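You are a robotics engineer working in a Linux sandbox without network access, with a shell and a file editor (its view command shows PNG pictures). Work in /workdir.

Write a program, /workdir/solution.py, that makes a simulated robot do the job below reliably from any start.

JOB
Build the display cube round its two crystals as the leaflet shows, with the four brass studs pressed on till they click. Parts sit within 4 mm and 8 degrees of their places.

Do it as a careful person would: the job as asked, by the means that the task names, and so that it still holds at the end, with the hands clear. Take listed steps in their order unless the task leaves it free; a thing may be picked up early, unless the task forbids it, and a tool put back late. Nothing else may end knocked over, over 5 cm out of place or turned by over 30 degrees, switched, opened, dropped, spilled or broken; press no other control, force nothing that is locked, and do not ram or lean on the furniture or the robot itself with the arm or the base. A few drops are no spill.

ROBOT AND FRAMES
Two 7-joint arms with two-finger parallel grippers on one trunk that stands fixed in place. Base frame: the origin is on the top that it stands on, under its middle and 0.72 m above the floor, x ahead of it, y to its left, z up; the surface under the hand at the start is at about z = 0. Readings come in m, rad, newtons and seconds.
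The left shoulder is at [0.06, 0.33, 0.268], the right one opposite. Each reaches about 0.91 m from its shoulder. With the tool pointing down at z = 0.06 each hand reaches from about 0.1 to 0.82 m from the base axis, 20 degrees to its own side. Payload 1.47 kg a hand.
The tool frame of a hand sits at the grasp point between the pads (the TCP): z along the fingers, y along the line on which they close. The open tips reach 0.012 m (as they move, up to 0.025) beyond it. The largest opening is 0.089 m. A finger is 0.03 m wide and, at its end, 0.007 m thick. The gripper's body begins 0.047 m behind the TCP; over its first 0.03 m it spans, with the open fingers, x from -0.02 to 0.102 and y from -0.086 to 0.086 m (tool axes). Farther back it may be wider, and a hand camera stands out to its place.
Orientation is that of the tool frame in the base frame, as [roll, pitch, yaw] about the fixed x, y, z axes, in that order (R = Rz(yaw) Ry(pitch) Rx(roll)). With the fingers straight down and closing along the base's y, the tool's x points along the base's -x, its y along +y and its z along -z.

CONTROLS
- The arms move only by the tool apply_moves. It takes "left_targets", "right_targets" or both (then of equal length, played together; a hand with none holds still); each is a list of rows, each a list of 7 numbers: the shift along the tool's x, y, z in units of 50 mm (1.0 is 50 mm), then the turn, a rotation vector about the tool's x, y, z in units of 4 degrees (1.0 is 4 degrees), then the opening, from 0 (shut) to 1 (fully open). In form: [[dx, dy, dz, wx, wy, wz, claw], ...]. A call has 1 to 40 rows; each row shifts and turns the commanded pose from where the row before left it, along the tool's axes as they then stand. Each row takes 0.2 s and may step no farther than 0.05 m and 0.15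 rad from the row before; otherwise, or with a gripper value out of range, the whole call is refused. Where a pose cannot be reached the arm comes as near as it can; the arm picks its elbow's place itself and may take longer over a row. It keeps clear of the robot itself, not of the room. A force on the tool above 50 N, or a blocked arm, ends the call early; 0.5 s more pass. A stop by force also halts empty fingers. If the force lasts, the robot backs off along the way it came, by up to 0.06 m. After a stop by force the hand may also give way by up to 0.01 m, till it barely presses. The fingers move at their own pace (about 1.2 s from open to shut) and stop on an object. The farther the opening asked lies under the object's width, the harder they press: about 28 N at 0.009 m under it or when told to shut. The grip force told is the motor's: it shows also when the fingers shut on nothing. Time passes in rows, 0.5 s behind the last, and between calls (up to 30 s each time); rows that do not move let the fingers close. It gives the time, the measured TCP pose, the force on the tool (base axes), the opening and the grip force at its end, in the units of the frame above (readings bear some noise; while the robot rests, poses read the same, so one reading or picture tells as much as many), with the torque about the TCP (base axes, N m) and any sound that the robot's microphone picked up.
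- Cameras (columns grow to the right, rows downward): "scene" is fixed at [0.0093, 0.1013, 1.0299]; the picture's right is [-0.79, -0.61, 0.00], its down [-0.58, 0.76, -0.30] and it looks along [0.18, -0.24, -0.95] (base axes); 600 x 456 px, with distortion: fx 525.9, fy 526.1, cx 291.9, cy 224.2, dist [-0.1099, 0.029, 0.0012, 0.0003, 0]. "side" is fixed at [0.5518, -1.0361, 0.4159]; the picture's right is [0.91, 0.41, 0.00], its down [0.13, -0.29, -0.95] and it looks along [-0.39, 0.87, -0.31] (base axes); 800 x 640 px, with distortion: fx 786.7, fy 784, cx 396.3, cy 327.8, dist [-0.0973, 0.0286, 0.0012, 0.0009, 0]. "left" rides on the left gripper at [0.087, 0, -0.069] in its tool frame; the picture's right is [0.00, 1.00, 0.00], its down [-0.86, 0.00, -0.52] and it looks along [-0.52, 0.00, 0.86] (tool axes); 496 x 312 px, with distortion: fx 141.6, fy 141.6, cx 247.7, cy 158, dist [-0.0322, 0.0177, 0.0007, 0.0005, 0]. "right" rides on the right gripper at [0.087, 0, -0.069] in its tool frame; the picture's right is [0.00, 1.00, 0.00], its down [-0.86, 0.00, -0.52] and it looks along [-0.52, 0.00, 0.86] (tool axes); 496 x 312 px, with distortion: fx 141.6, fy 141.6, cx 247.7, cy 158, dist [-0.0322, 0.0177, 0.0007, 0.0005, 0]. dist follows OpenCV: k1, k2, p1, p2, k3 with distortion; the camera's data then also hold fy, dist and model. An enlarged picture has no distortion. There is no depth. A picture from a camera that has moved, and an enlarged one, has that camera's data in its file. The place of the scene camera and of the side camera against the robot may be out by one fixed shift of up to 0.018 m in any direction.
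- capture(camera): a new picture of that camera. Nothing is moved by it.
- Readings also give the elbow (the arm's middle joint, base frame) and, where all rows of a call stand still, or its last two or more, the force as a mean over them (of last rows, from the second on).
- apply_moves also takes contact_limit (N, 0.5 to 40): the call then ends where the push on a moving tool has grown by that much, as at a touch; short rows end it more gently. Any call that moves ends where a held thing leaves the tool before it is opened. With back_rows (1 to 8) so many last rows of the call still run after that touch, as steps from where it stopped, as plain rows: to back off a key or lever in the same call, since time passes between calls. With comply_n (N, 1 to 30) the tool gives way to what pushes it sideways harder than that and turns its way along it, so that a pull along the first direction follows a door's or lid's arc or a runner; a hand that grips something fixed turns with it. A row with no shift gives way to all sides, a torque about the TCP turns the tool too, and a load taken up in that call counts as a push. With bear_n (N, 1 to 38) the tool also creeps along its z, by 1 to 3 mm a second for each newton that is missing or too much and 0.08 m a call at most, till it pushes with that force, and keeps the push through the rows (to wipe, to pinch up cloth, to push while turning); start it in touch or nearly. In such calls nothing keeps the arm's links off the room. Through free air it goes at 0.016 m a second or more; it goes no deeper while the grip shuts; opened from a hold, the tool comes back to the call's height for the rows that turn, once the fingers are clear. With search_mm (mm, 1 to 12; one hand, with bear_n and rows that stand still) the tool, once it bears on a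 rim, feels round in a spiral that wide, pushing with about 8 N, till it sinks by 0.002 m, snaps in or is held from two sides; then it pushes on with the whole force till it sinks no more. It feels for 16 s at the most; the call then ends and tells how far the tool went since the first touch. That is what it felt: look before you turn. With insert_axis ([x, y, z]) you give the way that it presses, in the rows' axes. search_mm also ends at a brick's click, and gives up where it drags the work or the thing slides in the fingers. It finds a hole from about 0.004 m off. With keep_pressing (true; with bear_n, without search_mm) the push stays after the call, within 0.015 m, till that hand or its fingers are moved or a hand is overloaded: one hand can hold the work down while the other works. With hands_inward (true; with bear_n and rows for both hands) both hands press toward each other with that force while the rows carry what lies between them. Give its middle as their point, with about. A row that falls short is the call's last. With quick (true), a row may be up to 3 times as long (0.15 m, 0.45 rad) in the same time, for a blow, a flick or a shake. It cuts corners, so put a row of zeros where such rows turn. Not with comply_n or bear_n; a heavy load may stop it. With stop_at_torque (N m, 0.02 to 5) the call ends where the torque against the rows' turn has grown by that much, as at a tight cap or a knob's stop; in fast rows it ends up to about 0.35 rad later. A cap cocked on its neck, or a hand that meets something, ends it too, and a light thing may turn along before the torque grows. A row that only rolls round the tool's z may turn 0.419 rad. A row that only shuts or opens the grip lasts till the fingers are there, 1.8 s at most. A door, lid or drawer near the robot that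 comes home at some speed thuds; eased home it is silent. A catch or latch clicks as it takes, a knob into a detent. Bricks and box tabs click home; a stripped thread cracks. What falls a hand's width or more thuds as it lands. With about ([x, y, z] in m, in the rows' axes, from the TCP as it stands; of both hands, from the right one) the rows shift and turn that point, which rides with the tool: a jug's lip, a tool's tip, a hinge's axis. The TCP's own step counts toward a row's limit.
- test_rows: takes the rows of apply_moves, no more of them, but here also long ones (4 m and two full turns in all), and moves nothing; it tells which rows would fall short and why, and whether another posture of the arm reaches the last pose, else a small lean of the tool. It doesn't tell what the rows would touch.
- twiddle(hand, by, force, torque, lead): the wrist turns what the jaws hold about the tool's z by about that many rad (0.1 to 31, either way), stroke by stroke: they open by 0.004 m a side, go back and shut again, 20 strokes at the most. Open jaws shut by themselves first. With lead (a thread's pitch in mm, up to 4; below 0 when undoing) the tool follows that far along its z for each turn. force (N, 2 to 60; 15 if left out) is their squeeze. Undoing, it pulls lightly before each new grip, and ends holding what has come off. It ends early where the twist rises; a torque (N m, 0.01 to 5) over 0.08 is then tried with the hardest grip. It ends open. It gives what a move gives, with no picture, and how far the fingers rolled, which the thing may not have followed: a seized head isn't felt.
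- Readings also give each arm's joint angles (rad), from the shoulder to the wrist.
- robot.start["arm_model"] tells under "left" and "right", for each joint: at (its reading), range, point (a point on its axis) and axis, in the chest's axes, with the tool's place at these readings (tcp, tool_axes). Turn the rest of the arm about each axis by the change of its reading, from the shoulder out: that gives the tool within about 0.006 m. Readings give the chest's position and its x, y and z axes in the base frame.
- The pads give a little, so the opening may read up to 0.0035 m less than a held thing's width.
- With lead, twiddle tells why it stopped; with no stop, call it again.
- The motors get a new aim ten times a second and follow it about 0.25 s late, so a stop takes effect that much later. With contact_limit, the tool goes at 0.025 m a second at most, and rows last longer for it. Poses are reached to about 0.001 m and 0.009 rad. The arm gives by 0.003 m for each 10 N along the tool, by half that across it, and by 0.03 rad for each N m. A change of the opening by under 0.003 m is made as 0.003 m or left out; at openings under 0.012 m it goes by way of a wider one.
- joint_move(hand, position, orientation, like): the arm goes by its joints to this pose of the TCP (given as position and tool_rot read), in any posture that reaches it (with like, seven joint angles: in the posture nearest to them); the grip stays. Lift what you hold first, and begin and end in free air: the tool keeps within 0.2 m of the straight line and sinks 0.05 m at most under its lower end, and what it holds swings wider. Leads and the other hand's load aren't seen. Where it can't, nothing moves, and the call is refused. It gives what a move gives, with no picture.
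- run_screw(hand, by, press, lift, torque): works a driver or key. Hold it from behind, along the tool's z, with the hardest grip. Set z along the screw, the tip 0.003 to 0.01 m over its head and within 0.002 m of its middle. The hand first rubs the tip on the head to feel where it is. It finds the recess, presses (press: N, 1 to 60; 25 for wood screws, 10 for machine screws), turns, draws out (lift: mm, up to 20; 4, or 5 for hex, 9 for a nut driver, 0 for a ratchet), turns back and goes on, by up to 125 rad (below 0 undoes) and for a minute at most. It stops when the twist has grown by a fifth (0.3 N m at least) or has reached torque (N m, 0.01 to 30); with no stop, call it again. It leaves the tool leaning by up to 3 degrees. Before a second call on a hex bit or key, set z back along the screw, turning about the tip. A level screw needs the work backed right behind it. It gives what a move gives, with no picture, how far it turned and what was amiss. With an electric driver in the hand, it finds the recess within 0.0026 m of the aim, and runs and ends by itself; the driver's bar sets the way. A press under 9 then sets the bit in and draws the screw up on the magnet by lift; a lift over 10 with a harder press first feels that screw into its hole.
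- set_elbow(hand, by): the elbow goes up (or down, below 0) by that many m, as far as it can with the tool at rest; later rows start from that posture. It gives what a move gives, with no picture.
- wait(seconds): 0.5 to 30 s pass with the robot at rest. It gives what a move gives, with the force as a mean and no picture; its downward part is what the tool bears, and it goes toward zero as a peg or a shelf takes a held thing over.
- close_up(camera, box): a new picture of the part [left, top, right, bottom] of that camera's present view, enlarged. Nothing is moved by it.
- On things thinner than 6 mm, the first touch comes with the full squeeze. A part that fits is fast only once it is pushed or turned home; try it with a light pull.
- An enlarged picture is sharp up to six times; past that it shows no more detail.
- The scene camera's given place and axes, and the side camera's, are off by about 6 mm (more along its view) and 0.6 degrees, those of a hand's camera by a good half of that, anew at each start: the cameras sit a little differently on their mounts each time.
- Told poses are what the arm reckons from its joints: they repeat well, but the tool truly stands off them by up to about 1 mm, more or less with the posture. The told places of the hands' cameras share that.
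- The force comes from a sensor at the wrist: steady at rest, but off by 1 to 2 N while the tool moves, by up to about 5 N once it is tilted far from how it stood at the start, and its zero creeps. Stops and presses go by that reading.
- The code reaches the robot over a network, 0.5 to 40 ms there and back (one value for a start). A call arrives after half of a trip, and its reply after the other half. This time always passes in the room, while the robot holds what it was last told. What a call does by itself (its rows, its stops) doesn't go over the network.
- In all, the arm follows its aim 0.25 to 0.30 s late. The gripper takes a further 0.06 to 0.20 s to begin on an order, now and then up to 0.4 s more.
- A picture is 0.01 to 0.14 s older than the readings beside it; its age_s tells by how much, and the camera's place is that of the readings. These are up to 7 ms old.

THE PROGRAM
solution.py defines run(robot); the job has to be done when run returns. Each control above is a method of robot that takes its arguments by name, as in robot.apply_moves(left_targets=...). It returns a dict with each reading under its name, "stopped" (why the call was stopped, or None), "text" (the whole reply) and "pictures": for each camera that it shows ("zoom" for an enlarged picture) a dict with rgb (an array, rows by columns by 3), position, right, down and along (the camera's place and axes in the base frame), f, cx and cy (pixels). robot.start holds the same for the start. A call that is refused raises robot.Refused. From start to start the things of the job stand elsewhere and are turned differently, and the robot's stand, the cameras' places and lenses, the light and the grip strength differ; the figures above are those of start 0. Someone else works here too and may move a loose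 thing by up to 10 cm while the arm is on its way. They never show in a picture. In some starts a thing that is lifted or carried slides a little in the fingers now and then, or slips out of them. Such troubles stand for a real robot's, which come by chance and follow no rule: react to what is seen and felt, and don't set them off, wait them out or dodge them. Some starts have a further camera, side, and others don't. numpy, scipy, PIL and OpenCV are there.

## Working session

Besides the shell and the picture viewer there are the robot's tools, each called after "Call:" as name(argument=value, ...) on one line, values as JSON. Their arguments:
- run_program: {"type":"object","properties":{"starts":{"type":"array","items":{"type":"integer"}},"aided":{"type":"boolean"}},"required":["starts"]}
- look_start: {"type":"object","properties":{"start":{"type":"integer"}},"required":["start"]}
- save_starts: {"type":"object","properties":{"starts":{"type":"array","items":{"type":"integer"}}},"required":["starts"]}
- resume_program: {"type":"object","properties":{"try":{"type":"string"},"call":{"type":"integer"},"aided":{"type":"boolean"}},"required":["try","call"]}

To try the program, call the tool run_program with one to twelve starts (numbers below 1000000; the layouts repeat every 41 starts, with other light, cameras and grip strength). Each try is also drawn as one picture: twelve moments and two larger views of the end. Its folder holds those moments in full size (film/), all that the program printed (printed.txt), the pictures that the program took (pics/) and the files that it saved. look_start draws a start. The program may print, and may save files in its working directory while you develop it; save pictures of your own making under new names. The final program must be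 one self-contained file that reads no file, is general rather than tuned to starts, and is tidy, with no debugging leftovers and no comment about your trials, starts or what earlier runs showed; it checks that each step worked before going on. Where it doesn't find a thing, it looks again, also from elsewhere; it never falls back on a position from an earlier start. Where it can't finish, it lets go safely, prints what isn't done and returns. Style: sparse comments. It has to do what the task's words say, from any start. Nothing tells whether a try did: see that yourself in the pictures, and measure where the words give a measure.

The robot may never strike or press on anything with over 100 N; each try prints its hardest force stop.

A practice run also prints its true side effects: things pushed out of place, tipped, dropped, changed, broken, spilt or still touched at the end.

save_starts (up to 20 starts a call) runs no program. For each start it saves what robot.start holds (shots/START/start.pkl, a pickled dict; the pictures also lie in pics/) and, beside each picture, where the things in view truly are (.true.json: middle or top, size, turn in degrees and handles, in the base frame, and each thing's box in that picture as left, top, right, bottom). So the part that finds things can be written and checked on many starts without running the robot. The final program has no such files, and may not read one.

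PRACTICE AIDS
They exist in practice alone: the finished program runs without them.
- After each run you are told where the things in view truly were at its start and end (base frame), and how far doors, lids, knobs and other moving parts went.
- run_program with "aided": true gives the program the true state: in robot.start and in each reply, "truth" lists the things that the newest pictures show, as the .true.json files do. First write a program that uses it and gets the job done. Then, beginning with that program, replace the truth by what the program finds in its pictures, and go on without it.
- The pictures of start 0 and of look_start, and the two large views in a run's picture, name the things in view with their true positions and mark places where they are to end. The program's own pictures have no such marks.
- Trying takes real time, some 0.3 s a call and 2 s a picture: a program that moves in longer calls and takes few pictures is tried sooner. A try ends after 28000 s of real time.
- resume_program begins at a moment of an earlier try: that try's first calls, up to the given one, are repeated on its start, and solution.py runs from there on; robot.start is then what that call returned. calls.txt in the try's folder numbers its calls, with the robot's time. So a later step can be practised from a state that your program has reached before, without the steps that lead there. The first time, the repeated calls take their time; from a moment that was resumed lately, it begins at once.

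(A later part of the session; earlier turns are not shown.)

```bash
cd /workdir; cat runs/005_start0/calls.txt | cut -c1-200; head -40 runs/005_start0/printed.txt; cat > mos.py <<'E'
import cv2,glob,numpy as np,sys
def mos(files,cols,out='/tmp/m.png',w=None):
    ims=[cv2.imread(f) if isinstance(f,str) else f for f in files]
    if w: ims=[cv2.resize(i,(w,int(i.shape[0]*w/i.shape[1])),interpolation=cv2.INTER_AREA) for i in ims]
    H=max(i.shape[0] for i in ims);W=max(i.shape[1] for i in ims)
    rows=(len(ims)+cols-1)//cols
    M=np.zeros((rows*H,cols*W,3),np.uint8)
    for k,i in enumerate(ims):
        M[k//cols*H:k//cols*H+i.shape[0],k%cols*W:k%cols*W+i.shape[1]]=i
    cv2.imwrite(out,M)
if __name__=='__main__':
    mos(sys.argv[3:],int(sys.argv[1]),w=int(sys.argv[2]) or None)
E
python3 mos.py 2 0 runs/005_start0/pics/00[1-4]_zoom.png; cp /tmp/m.png /tmp/m1.png;python3 mos.py 2 0 runs/005_start0/pics/00[5-8]_zoom.png; ls runs/005_start0/pics/*.png
```

```text
1 0.1 s close_up
2 0.1 s close_up
3 0.1 s close_up
4 0.2 s close_up
5 0.2 s close_up
6 0.2 s close_up
7 0.3 s close_up
8 0.3 s close_up
9 1.9 s apply_moves
10 1.9 s capture
11 4.0 s apply_moves
12 4.1 s capture
13 4.1 s close_up
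14 6.7 s apply_moves
15 6.7 s close_up
16 6.7 s close_up
17 6.7 s close_up
18 6.7 s test_rows
8.56 times; it has an f, cx and cy of its own 6737.1
9.38 times; it has an f, cx and cy of its own 7382.0
4.33 times; it has an f, cx and cy of its own 3403.8
5.30 times; it has an f, cx and cy of its own 4171.8
7.13 times; it has an f, cx and cy of its own 5608.9
6.84 times; it has an f, cx and cy of its own 5383.3
7.93 times; it has an f, cx and cy of its own 6242.1
8.93 times; it has an f, cx and cy of its own 7024.6
left [ 0.36 -0.1   0.3 ] time: 1.9
left_position: [0.3598, -0.1008, 0.2996]
left_tool_rot: [-3.141, 0.503, -3.14]
left_force: [-0.2, 0.7, 0.1]
left_ft_torque: [-0.08, 0.0, -0.07]
left_finger_gap: 0.0888
left_gripper_force: 0.1
left_joint angles: [-0.262, 0.663, 1.78, 1.897, -1.155, 1.506, -1.417]
left_elbow: [0.2391, 0.325, 0.5061]
right_position: [0.2143, -0.6996, 0.3219]
right_tool_rot: [3.141, 0.0, -3.142]
right_force: [0.0, 0.0, 0.0]
right_ft_torque: [-0.01, 0.0, 0.0]
right_finger_gap: 0.0888
right_gripper_force: 0.1
right_joint angles: [-1.136, -0.267, -0.033, 2.047, -0.009, 1.36, 1.974]
right_elbow: [0.047, -0.3061, 0.564]
left joints allow a turn about the tool's z of: [1.571, -4.712]
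chest position: [-0.0001, -0.0, 0.2681]
chest axes: [[1.0, 0.0, 0.0], [0.0, 1.0, 0.0], [0.0, 0.0, 1.0]] []
left [ 0.3  -0.09  0.2 ] time: 4.0
left_position: [0.2997, -0.0894, 0.2013]
left_tool_rot: [-3.14, -0.456, 3.139]
left_force: [0.4, -0.7, 0.7]
left_ft_torque: [0.1, 0.0, -0.05]
left_finger_gap: 0.0888
left_gripper_force: 0.1
left_joint angles: [-0.19, 1.129, 1.628, 1.73, -0.672, 1.564, -1.599]
left_elbow: [0.3291, 0.328, 0.396]
right_position: [0.2144, -0.6996, 0.3219]
right_tool_rot: [3.141, 0.0, -3.142]
right_force: [-0.1, -0.1, -0.2]
runs/005_start0/pics/000_left.png
runs/005_start0/pics/000_right.png
runs/005_start0/pics/000_scene.png
runs/005_start0/pics/000_side.png
runs/005_start0/pics/001_zoom.png
runs/005_start0/pics/002_zoom.png
runs/005_start0/pics/003_zoom.png
runs/005_start0/pics/004_zoom.png
runs/005_start0/pics/005_zoom.png
runs/005_start0/pics/006_zoom.png
runs/005_start0/pics/007_zoom.png
runs/005_start0/pics/008_zoom.png
runs/005_start0/pics/010_left.png
runs/005_start0/pics/012_left.png
runs/005_start0/pics/013_zoom.png
runs/005_start0/pics/016_zoom.png
runs/005_start0/pics/017_zoom.png
runs/005_start0/pics/018_zoom.png
```

View /workdir/runs/005_start0/film.png

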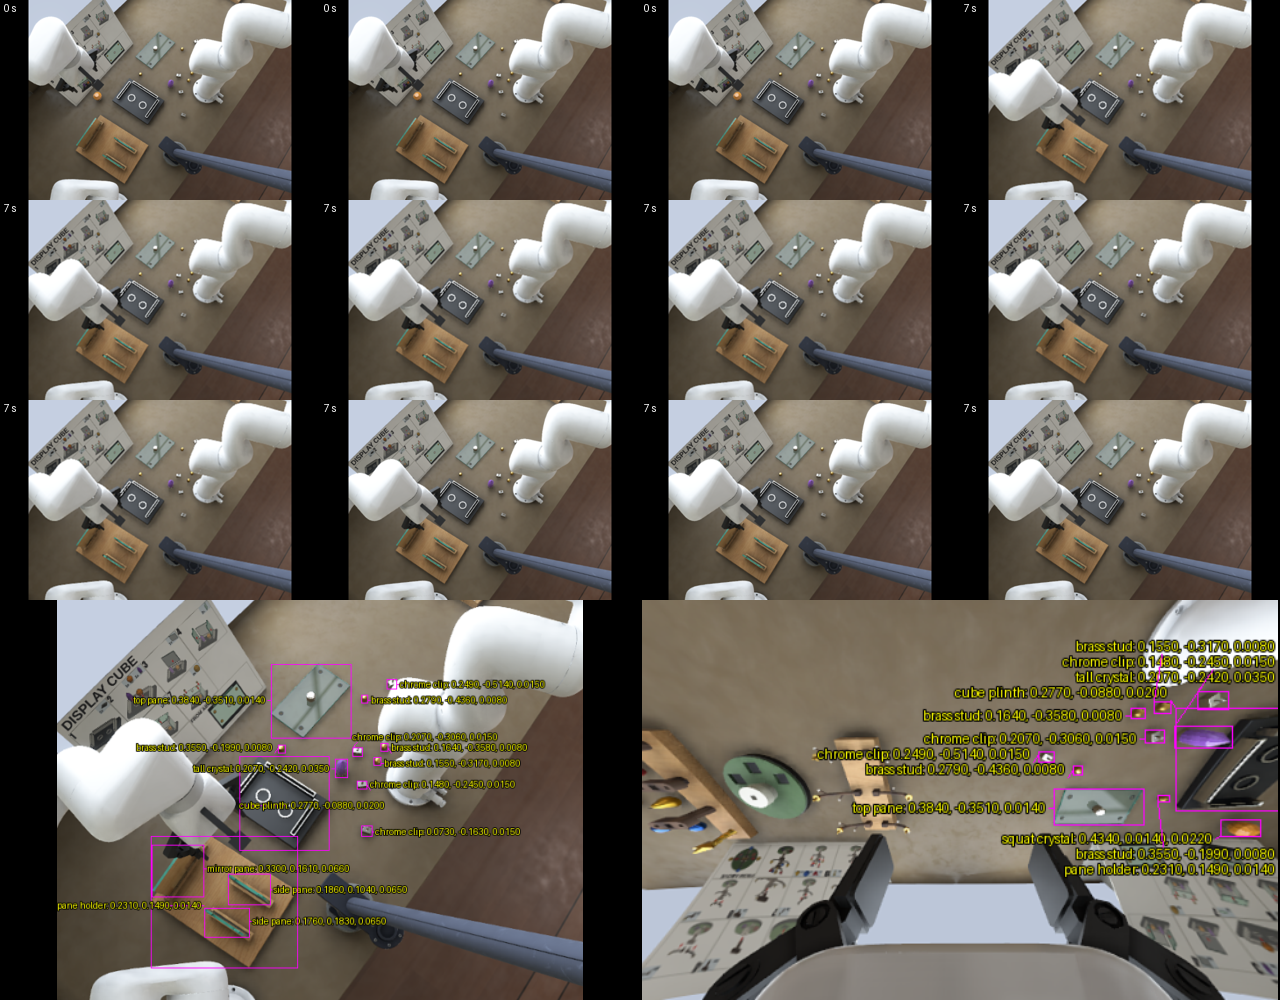

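View /tmp/m1.png

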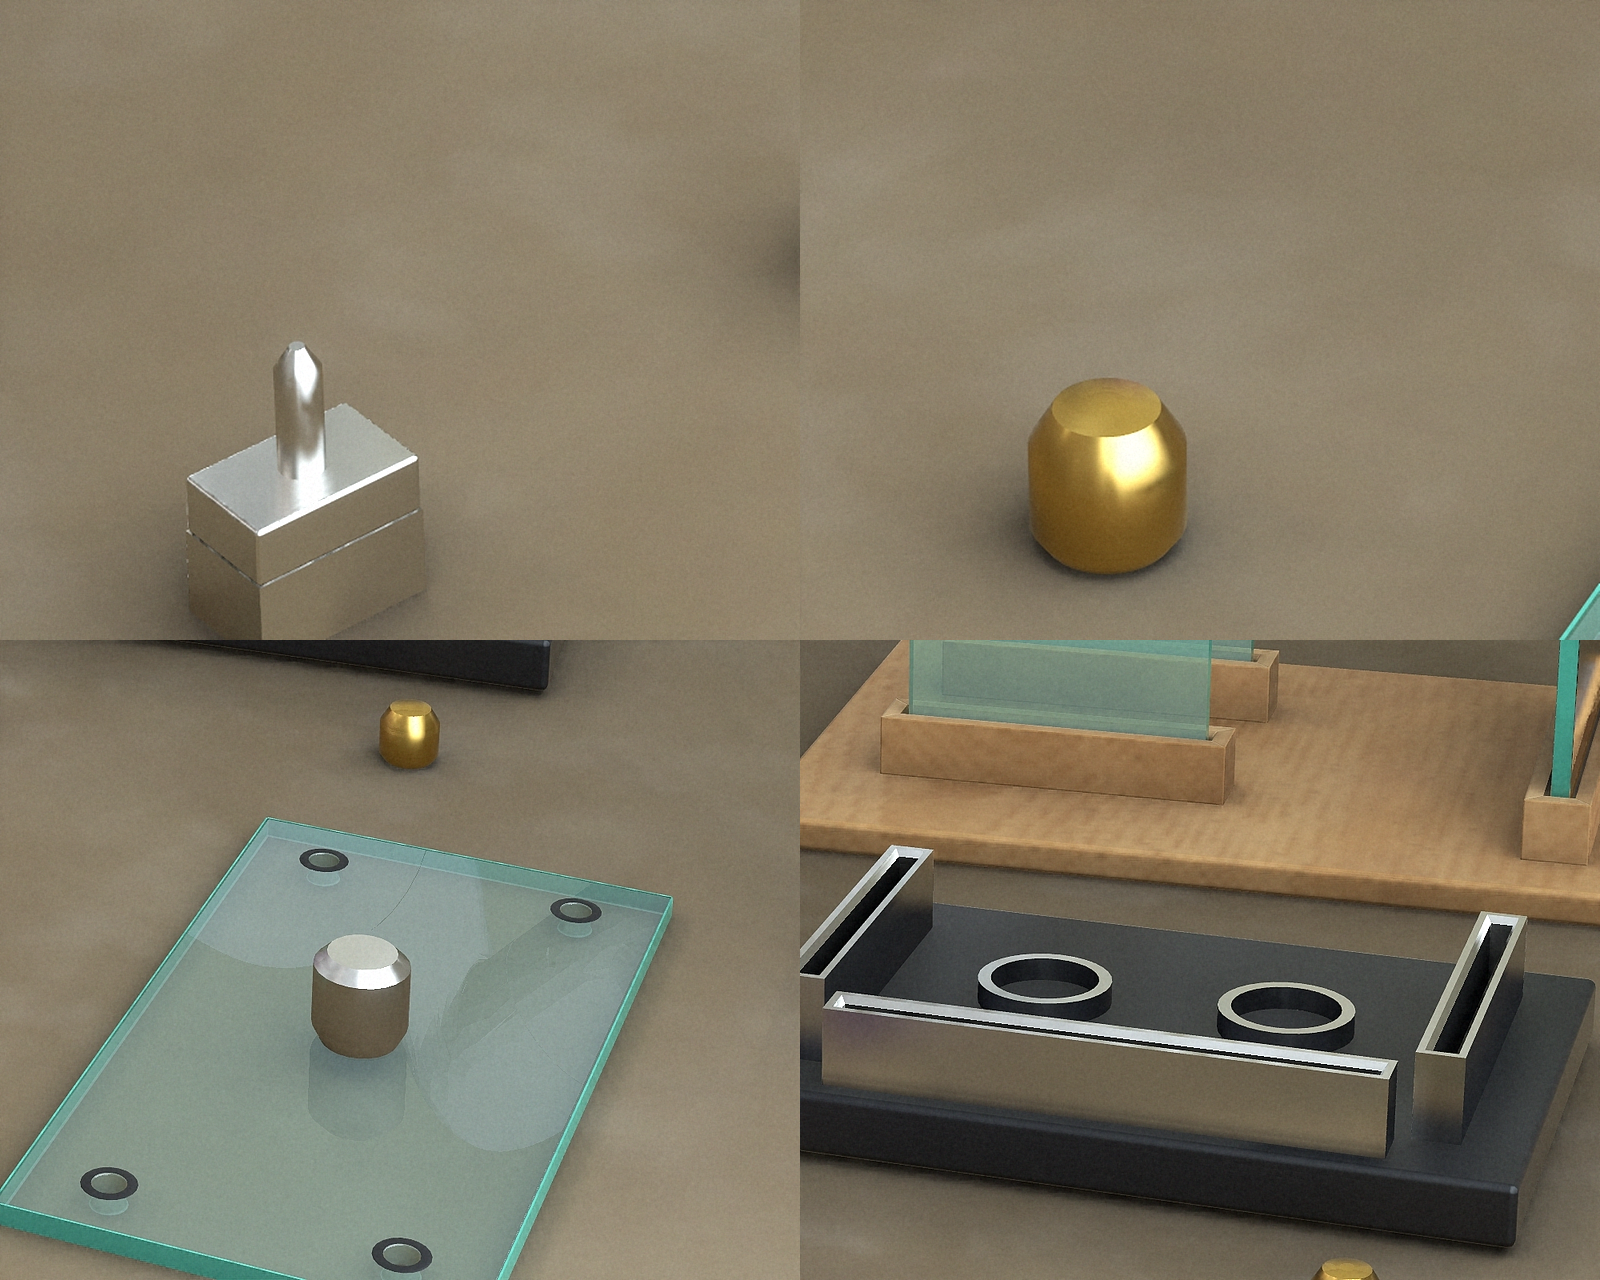

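View /tmp/m.png

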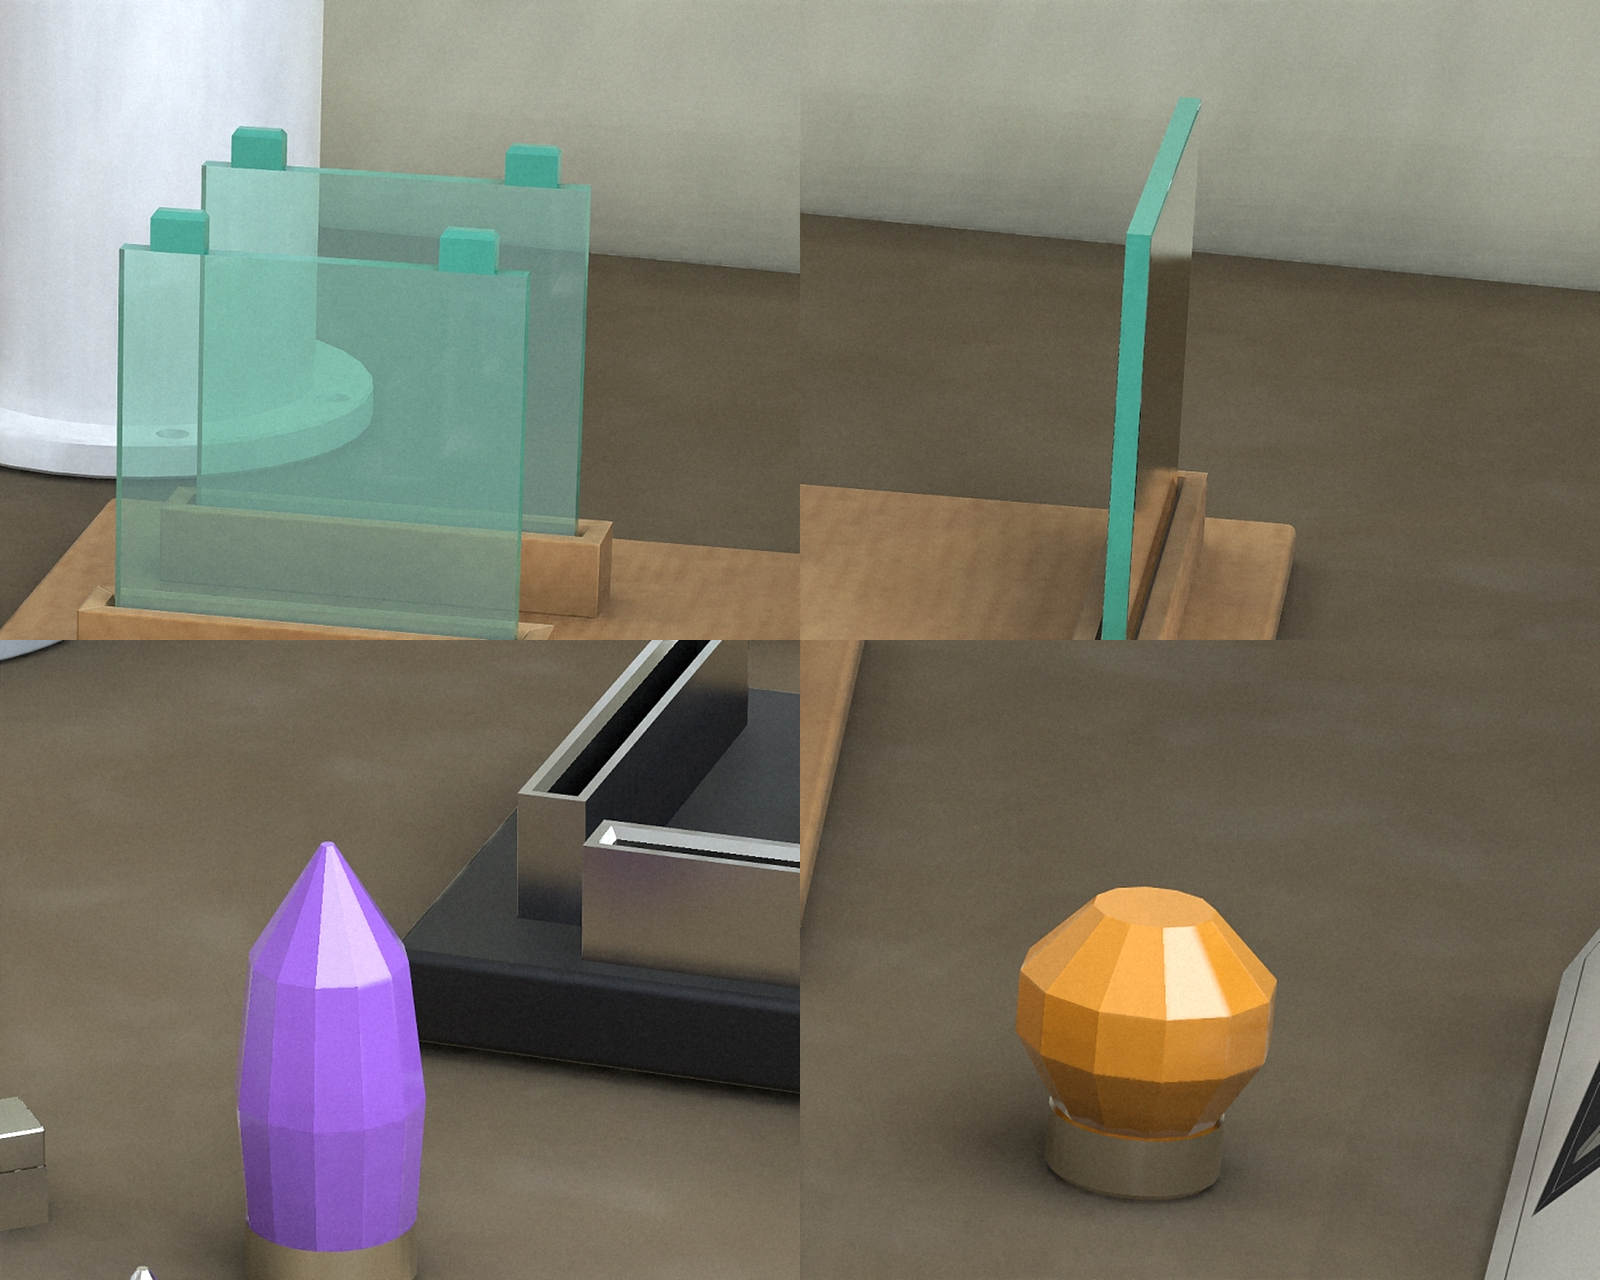

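```bash
cd /workdir; cd runs/005_start0/pics; python3 ../../../mos.py 3 0 010_left.png 012_left.png 013_zoom.png 016_zoom.png 017_zoom.png 018_zoom.png; cat 013_zoom.json
```

```text
{"position": [0.2513, -0.0888, 0.3012], "right": [-0.0002, 1.0, -0.0004], "down": [0.9961, 0.0003, 0.0885], "along": [0.0885, -0.0004, -0.9961], "f": 432.6, "cx": 246.5, "cy": 154.6, "age_s": 0.047}
```

View /tmp/m.png

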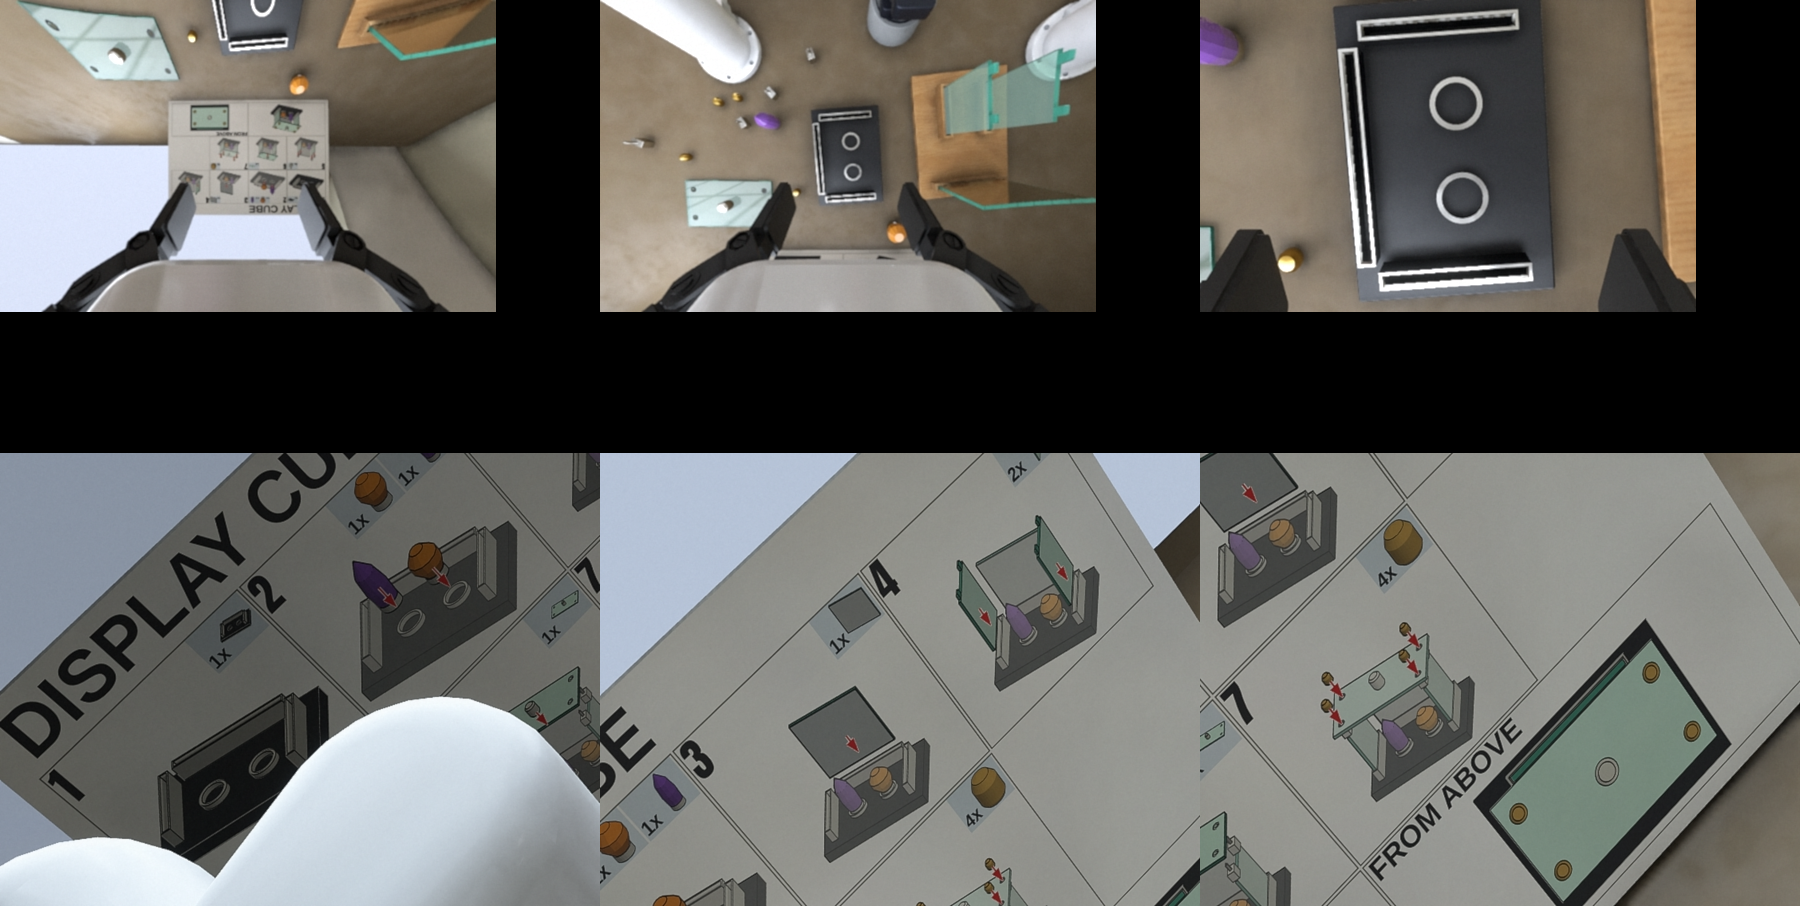

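```bash
cd /workdir; cat > dev.py <<'E'
import pickle, numpy as np, json, cv2, glob
def start(s): return pickle.load(open(f'/workdir/shots/{s}/start.pkl','rb'))
def truth(s):
    th={}
    for f in glob.glob(f'/workdir/shots/{s}/pics/*.true.json'):
        for t in json.load(open(f))['things']:
            th[(t['name'],tuple(t['centre']))]=t
    return list(th.values())
def proj(c,P):
    d=np.asarray(P,float)-c['position']; z=d@c['along']; x=d@c['right']/z; y=d@c['down']/z
    if 'dist' in c:
        k=c['dist']; r2=x*x+y*y; g=1+k[0]*r2+k[1]*r2*r2
        x,y=x*g+2*k[2]*x*y+k[3]*(r2+2*x*x), y*g+k[2]*(r2+2*y*y)+2*k[3]*x*y
    return np.stack([np.where(z>0,c['f']*x+c['cx'],-99), c.get('fy',c['f'])*y+c['cy']],-1)
def load(f):
    c={k:(np.array(v) if isinstance(v,list) else v) for k,v in json.load(open(f[:-4]+'.json')).items()}
    c['rgb']=cv2.imread(f)[...,::-1].copy(); return c
E
cat > /tmp/a.py <<'E'
import sys; sys.path.insert(0,'/workdir')
from dev import *; from mos import mos
names=set()
for s in range(40):
    T=truth(s); names|={(t['name'],tuple(t['size'])) for t in T}
    o=[]
    for t in T:
        x,y,_=t['centre']; dl=np.hypot(x-.06,y-.33); dr=np.hypot(x-.06,y+.33); d0=np.hypot(x,y)
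        if 'leaflet' in t['name']: continue
        if (min(dl,dr)<.17 or d0<.14) : o.append(f"{t['name'][:5]}({x:.2f},{y:.2f}) L{dl:.2f} R{dr:.2f} O{d0:.2f}")
    print(s,'; '.join(o))
print(sorted(names))
ims=[]
for s in range(40):
    d=start(s); T=[t for t in truth(s) if 'leaflet' in t['name']]
    if not T: continue
    t=T[0]; a=np.radians(t['yaw']); ex=np.array([np.cos(a),np.sin(a),0]); ey=np.array([-np.sin(a),np.cos(a),0])
    c=np.array(t['centre']); up=ey*.19+np.array([0,0,.262])
    u,v=np.meshgrid(np.linspace(-.21,.0,120),np.linspace(.42,.05,70))
    P=c+u[...,None]*ex+v[...,None]*up
    best=None
    for n in ['scene','side','left','right']:
        uv=proj(d['pictures'][n],P).astype(np.float32)
        im=cv2.remap(d['pictures'][n]['rgb'],uv[...,0],uv[...,1],1)
        h=cv2.cvtColor(im,cv2.COLOR_RGB2HSV); sc=((h[...,0]>125)&(h[...,0]<150)&(h[...,1]>90)).sum()
        if best is None or sc>best[0]: best=(sc,im)
    ims.append(best[1][...,::-1])
mos(ims,8)
E
python3 /tmp/a.py; cp /tmp/m.png /tmp/m1.png; python3 mos.py 3 440 shots/{12,13,15,27,26,20}/pics/000_scene.png shots/{13,27,18}/pics/000_side.png
```

```text
0 chrom(0.07,-0.16) L0.49 R0.17 O0.18; chrom(0.15,-0.24) L0.58 R0.12 O0.29; chrom(0.21,-0.31) L0.65 R0.15 O0.37; brass(0.15,-0.32) L0.65 R0.10 O0.35; brass(0.16,-0.36) L0.70 R0.11 O0.39
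1 squat(0.14,0.21) L0.15 R0.54 O0.25; brass(0.07,0.02) L0.31 R0.35 O0.07
2 brass(0.10,-0.06) L0.39 R0.27 O0.12; brass(0.02,-0.22) L0.55 R0.12 O0.22; brass(0.07,-0.12) L0.45 R0.21 O0.14
3 brass(0.20,0.32) L0.14 R0.66 O0.37; brass(0.05,0.06) L0.27 R0.39 O0.08
4 chrom(0.15,0.26) L0.11 R0.60 O0.30; chrom(0.10,0.07) L0.26 R0.41 O0.13; brass(0.10,0.20) L0.13 R0.54 O0.23
5 chrom(0.09,-0.18) L0.51 R0.15 O0.20
6 brass(0.10,-0.04) L0.37 R0.30 O0.10; brass(0.18,-0.33) L0.67 R0.12 O0.37
7 side (0.22,0.36) L0.16 R0.71 O0.42; brass(0.11,-0.03) L0.36 R0.30 O0.11; brass(0.16,-0.27) L0.61 R0.12 O0.31
8 brass(0.11,-0.45) L0.78 R0.13 O0.46; brass(0.21,-0.32) L0.67 R0.15 O0.38
9 side (0.23,0.33) L0.17 R0.68 O0.40; side (0.21,0.25) L0.17 R0.60 O0.33; brass(0.20,-0.38) L0.72 R0.15 O0.43
10 chrom(0.17,-0.42) L0.75 R0.14 O0.45; brass(0.07,-0.04) L0.37 R0.30 O0.08; brass(0.11,-0.23) L0.56 R0.11 O0.25
11 chrom(0.14,0.20) L0.15 R0.54 O0.24; brass(0.19,0.25) L0.15 R0.60 O0.32; brass(0.00,0.10) L0.24 R0.43 O0.10; brass(0.06,-0.08) L0.41 R0.25 O0.10
12 tall (0.21,-0.36) L0.70 R0.15 O0.42; side (0.20,0.37) L0.15 R0.71 O0.42; side (0.21,0.29) L0.15 R0.64 O0.36; chrom(0.10,-0.24) L0.58 R0.10 O0.26; chrom(0.07,-0.11) L0.44 R0.22 O0.13; brass(0.13,0.04) L0.30 R0.38 O0.14
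13 brass(0.12,-0.06) L0.40 R0.27 O0.13; brass(0.12,-0.17) L0.51 R0.17 O0.21; brass(0.04,-0.09) L0.42 R0.25 O0.09
14 chrom(0.22,-0.29) L0.64 R0.16 O0.36; chrom(-0.01,-0.11) L0.44 R0.23 O0.11
15 chrom(0.20,0.40) L0.15 R0.74 O0.44; chrom(0.10,0.23) L0.11 R0.56 O0.25; chrom(0.12,0.48) L0.16 R0.81 O0.49; brass(0.14,0.27) L0.10 R0.61 O0.31
16 brass(0.17,-0.25) L0.59 R0.13 O0.30; brass(0.14,0.02) L0.32 R0.36 O0.14
17 chrom(0.20,-0.26) L0.61 R0.16 O0.33; brass(0.09,-0.26) L0.59 R0.08 O0.27
18 chrom(0.04,0.19) L0.14 R0.52 O0.19; brass(0.10,0.45) L0.12 R0.78 O0.46; brass(0.19,0.31) L0.13 R0.65 O0.36
19 side (0.21,0.31) L0.15 R0.66 O0.38; chrom(0.12,-0.22) L0.55 R0.13 O0.25
20 side (0.17,0.20) L0.17 R0.54 O0.26; chrom(0.18,-0.26) L0.60 R0.14 O0.32; chrom(0.20,-0.33) L0.67 R0.14 O0.38; brass(0.16,-0.41) L0.75 R0.13 O0.44; brass(0.19,-0.37) L0.71 R0.13 O0.41
21 brass(0.16,-0.26) L0.60 R0.12 O0.30; brass(0.12,-0.39) L0.73 R0.09 O0.41
22 chrom(0.18,-0.34) L0.68 R0.12 O0.38
23 tall (0.13,0.19) L0.15 R0.53 O0.23; chrom(-0.02,-0.20) L0.54 R0.15 O0.20; brass(0.17,-0.21) L0.55 R0.17 O0.27
24 
25 squat(0.03,0.21) L0.13 R0.54 O0.21; chrom(0.08,-0.01) L0.34 R0.32 O0.08; chrom(0.22,-0.35) L0.69 R0.16 O0.41; chrom(0.17,-0.35) L0.69 R0.11 O0.39; brass(-0.02,-0.27) L0.61 R0.10 O0.27
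26 chrom(0.13,0.19) L0.15 R0.53 O0.23; brass(0.11,-0.02) L0.35 R0.32 O0.11
27 chrom(0.09,-0.10) L0.43 R0.24 O0.13; chrom(0.06,-0.45) L0.78 R0.12 O0.46; chrom(0.15,-0.19) L0.53 R0.17 O0.24; brass(0.00,-0.46) L0.79 R0.14 O0.46; brass(0.18,-0.38) L0.72 R0.13 O0.42; brass(0.09,-0.18) L0.51 R0.15 O0.20
28 chrom(0.17,-0.20) L0.54 R0.17 O0.27; brass(0.12,-0.18) L0.52 R0.16 O0.22
29 side (0.21,0.28) L0.16 R0.63 O0.35; chrom(0.15,-0.20) L0.54 R0.16 O0.25; brass(0.08,-0.01) L0.34 R0.32 O0.08
30 tall (0.17,0.22) L0.16 R0.56 O0.28; chrom(0.20,-0.30) L0.64 R0.14 O0.36; chrom(0.16,-0.20) L0.53 R0.17 O0.25
31 chrom(0.17,-0.33) L0.67 R0.11 O0.37; chrom(0.14,-0.21) L0.55 R0.14 O0.26; brass(0.07,-0.11) L0.44 R0.22 O0.14
32 tall (0.14,0.21) L0.14 R0.55 O0.26; chrom(0.22,0.31) L0.16 R0.66 O0.38; chrom(0.14,-0.03) L0.36 R0.31 O0.14
33 chrom(0.20,-0.32) L0.67 R0.14 O0.38; brass(0.09,-0.02) L0.35 R0.31 O0.09
34 chrom(0.13,-0.24) L0.58 R0.11 O0.28; chrom(0.10,-0.02) L0.35 R0.32 O0.10; brass(0.07,-0.07) L0.40 R0.27 O0.09
35 chrom(0.21,-0.29) L0.64 R0.16 O0.36; chrom(0.15,-0.33) L0.66 R0.09 O0.36; brass(0.14,0.01) L0.33 R0.35 O0.14
36 brass(0.16,0.29) L0.11 R0.63 O0.33
37 side (0.21,0.33) L0.15 R0.67 O0.39; chrom(0.06,-0.10) L0.43 R0.23 O0.12; brass(0.21,-0.30) L0.65 R0.15 O0.37
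38 chrom(0.11,0.04) L0.29 R0.38 O0.12
39 chrom(0.06,0.08) L0.25 R0.41 O0.10
[('brass stud', (0.016, 0.016, 0.016)), ('chrome clip', (0.013, 0.02, 0.03)), ('cube plinth', (0.2, 0.136, 0.04)), ('display cube leaflet', (0.42, 0.193, 0.265)), ('mirror pane', (0.13, 0.005, 0.112)), ('pane holder', (0.19, 0.26, 0.028)), ('short branch', (0.055, 0.032, 0.062)), ('side pane', (0.005, 0.09, 0.109)), ('squat crystal', (0.038, 0.038, 0.043)), ('tall crystal', (0.029, 0.029, 0.07)), ('top pane', (0.188, 0.104, 0.027))]
```

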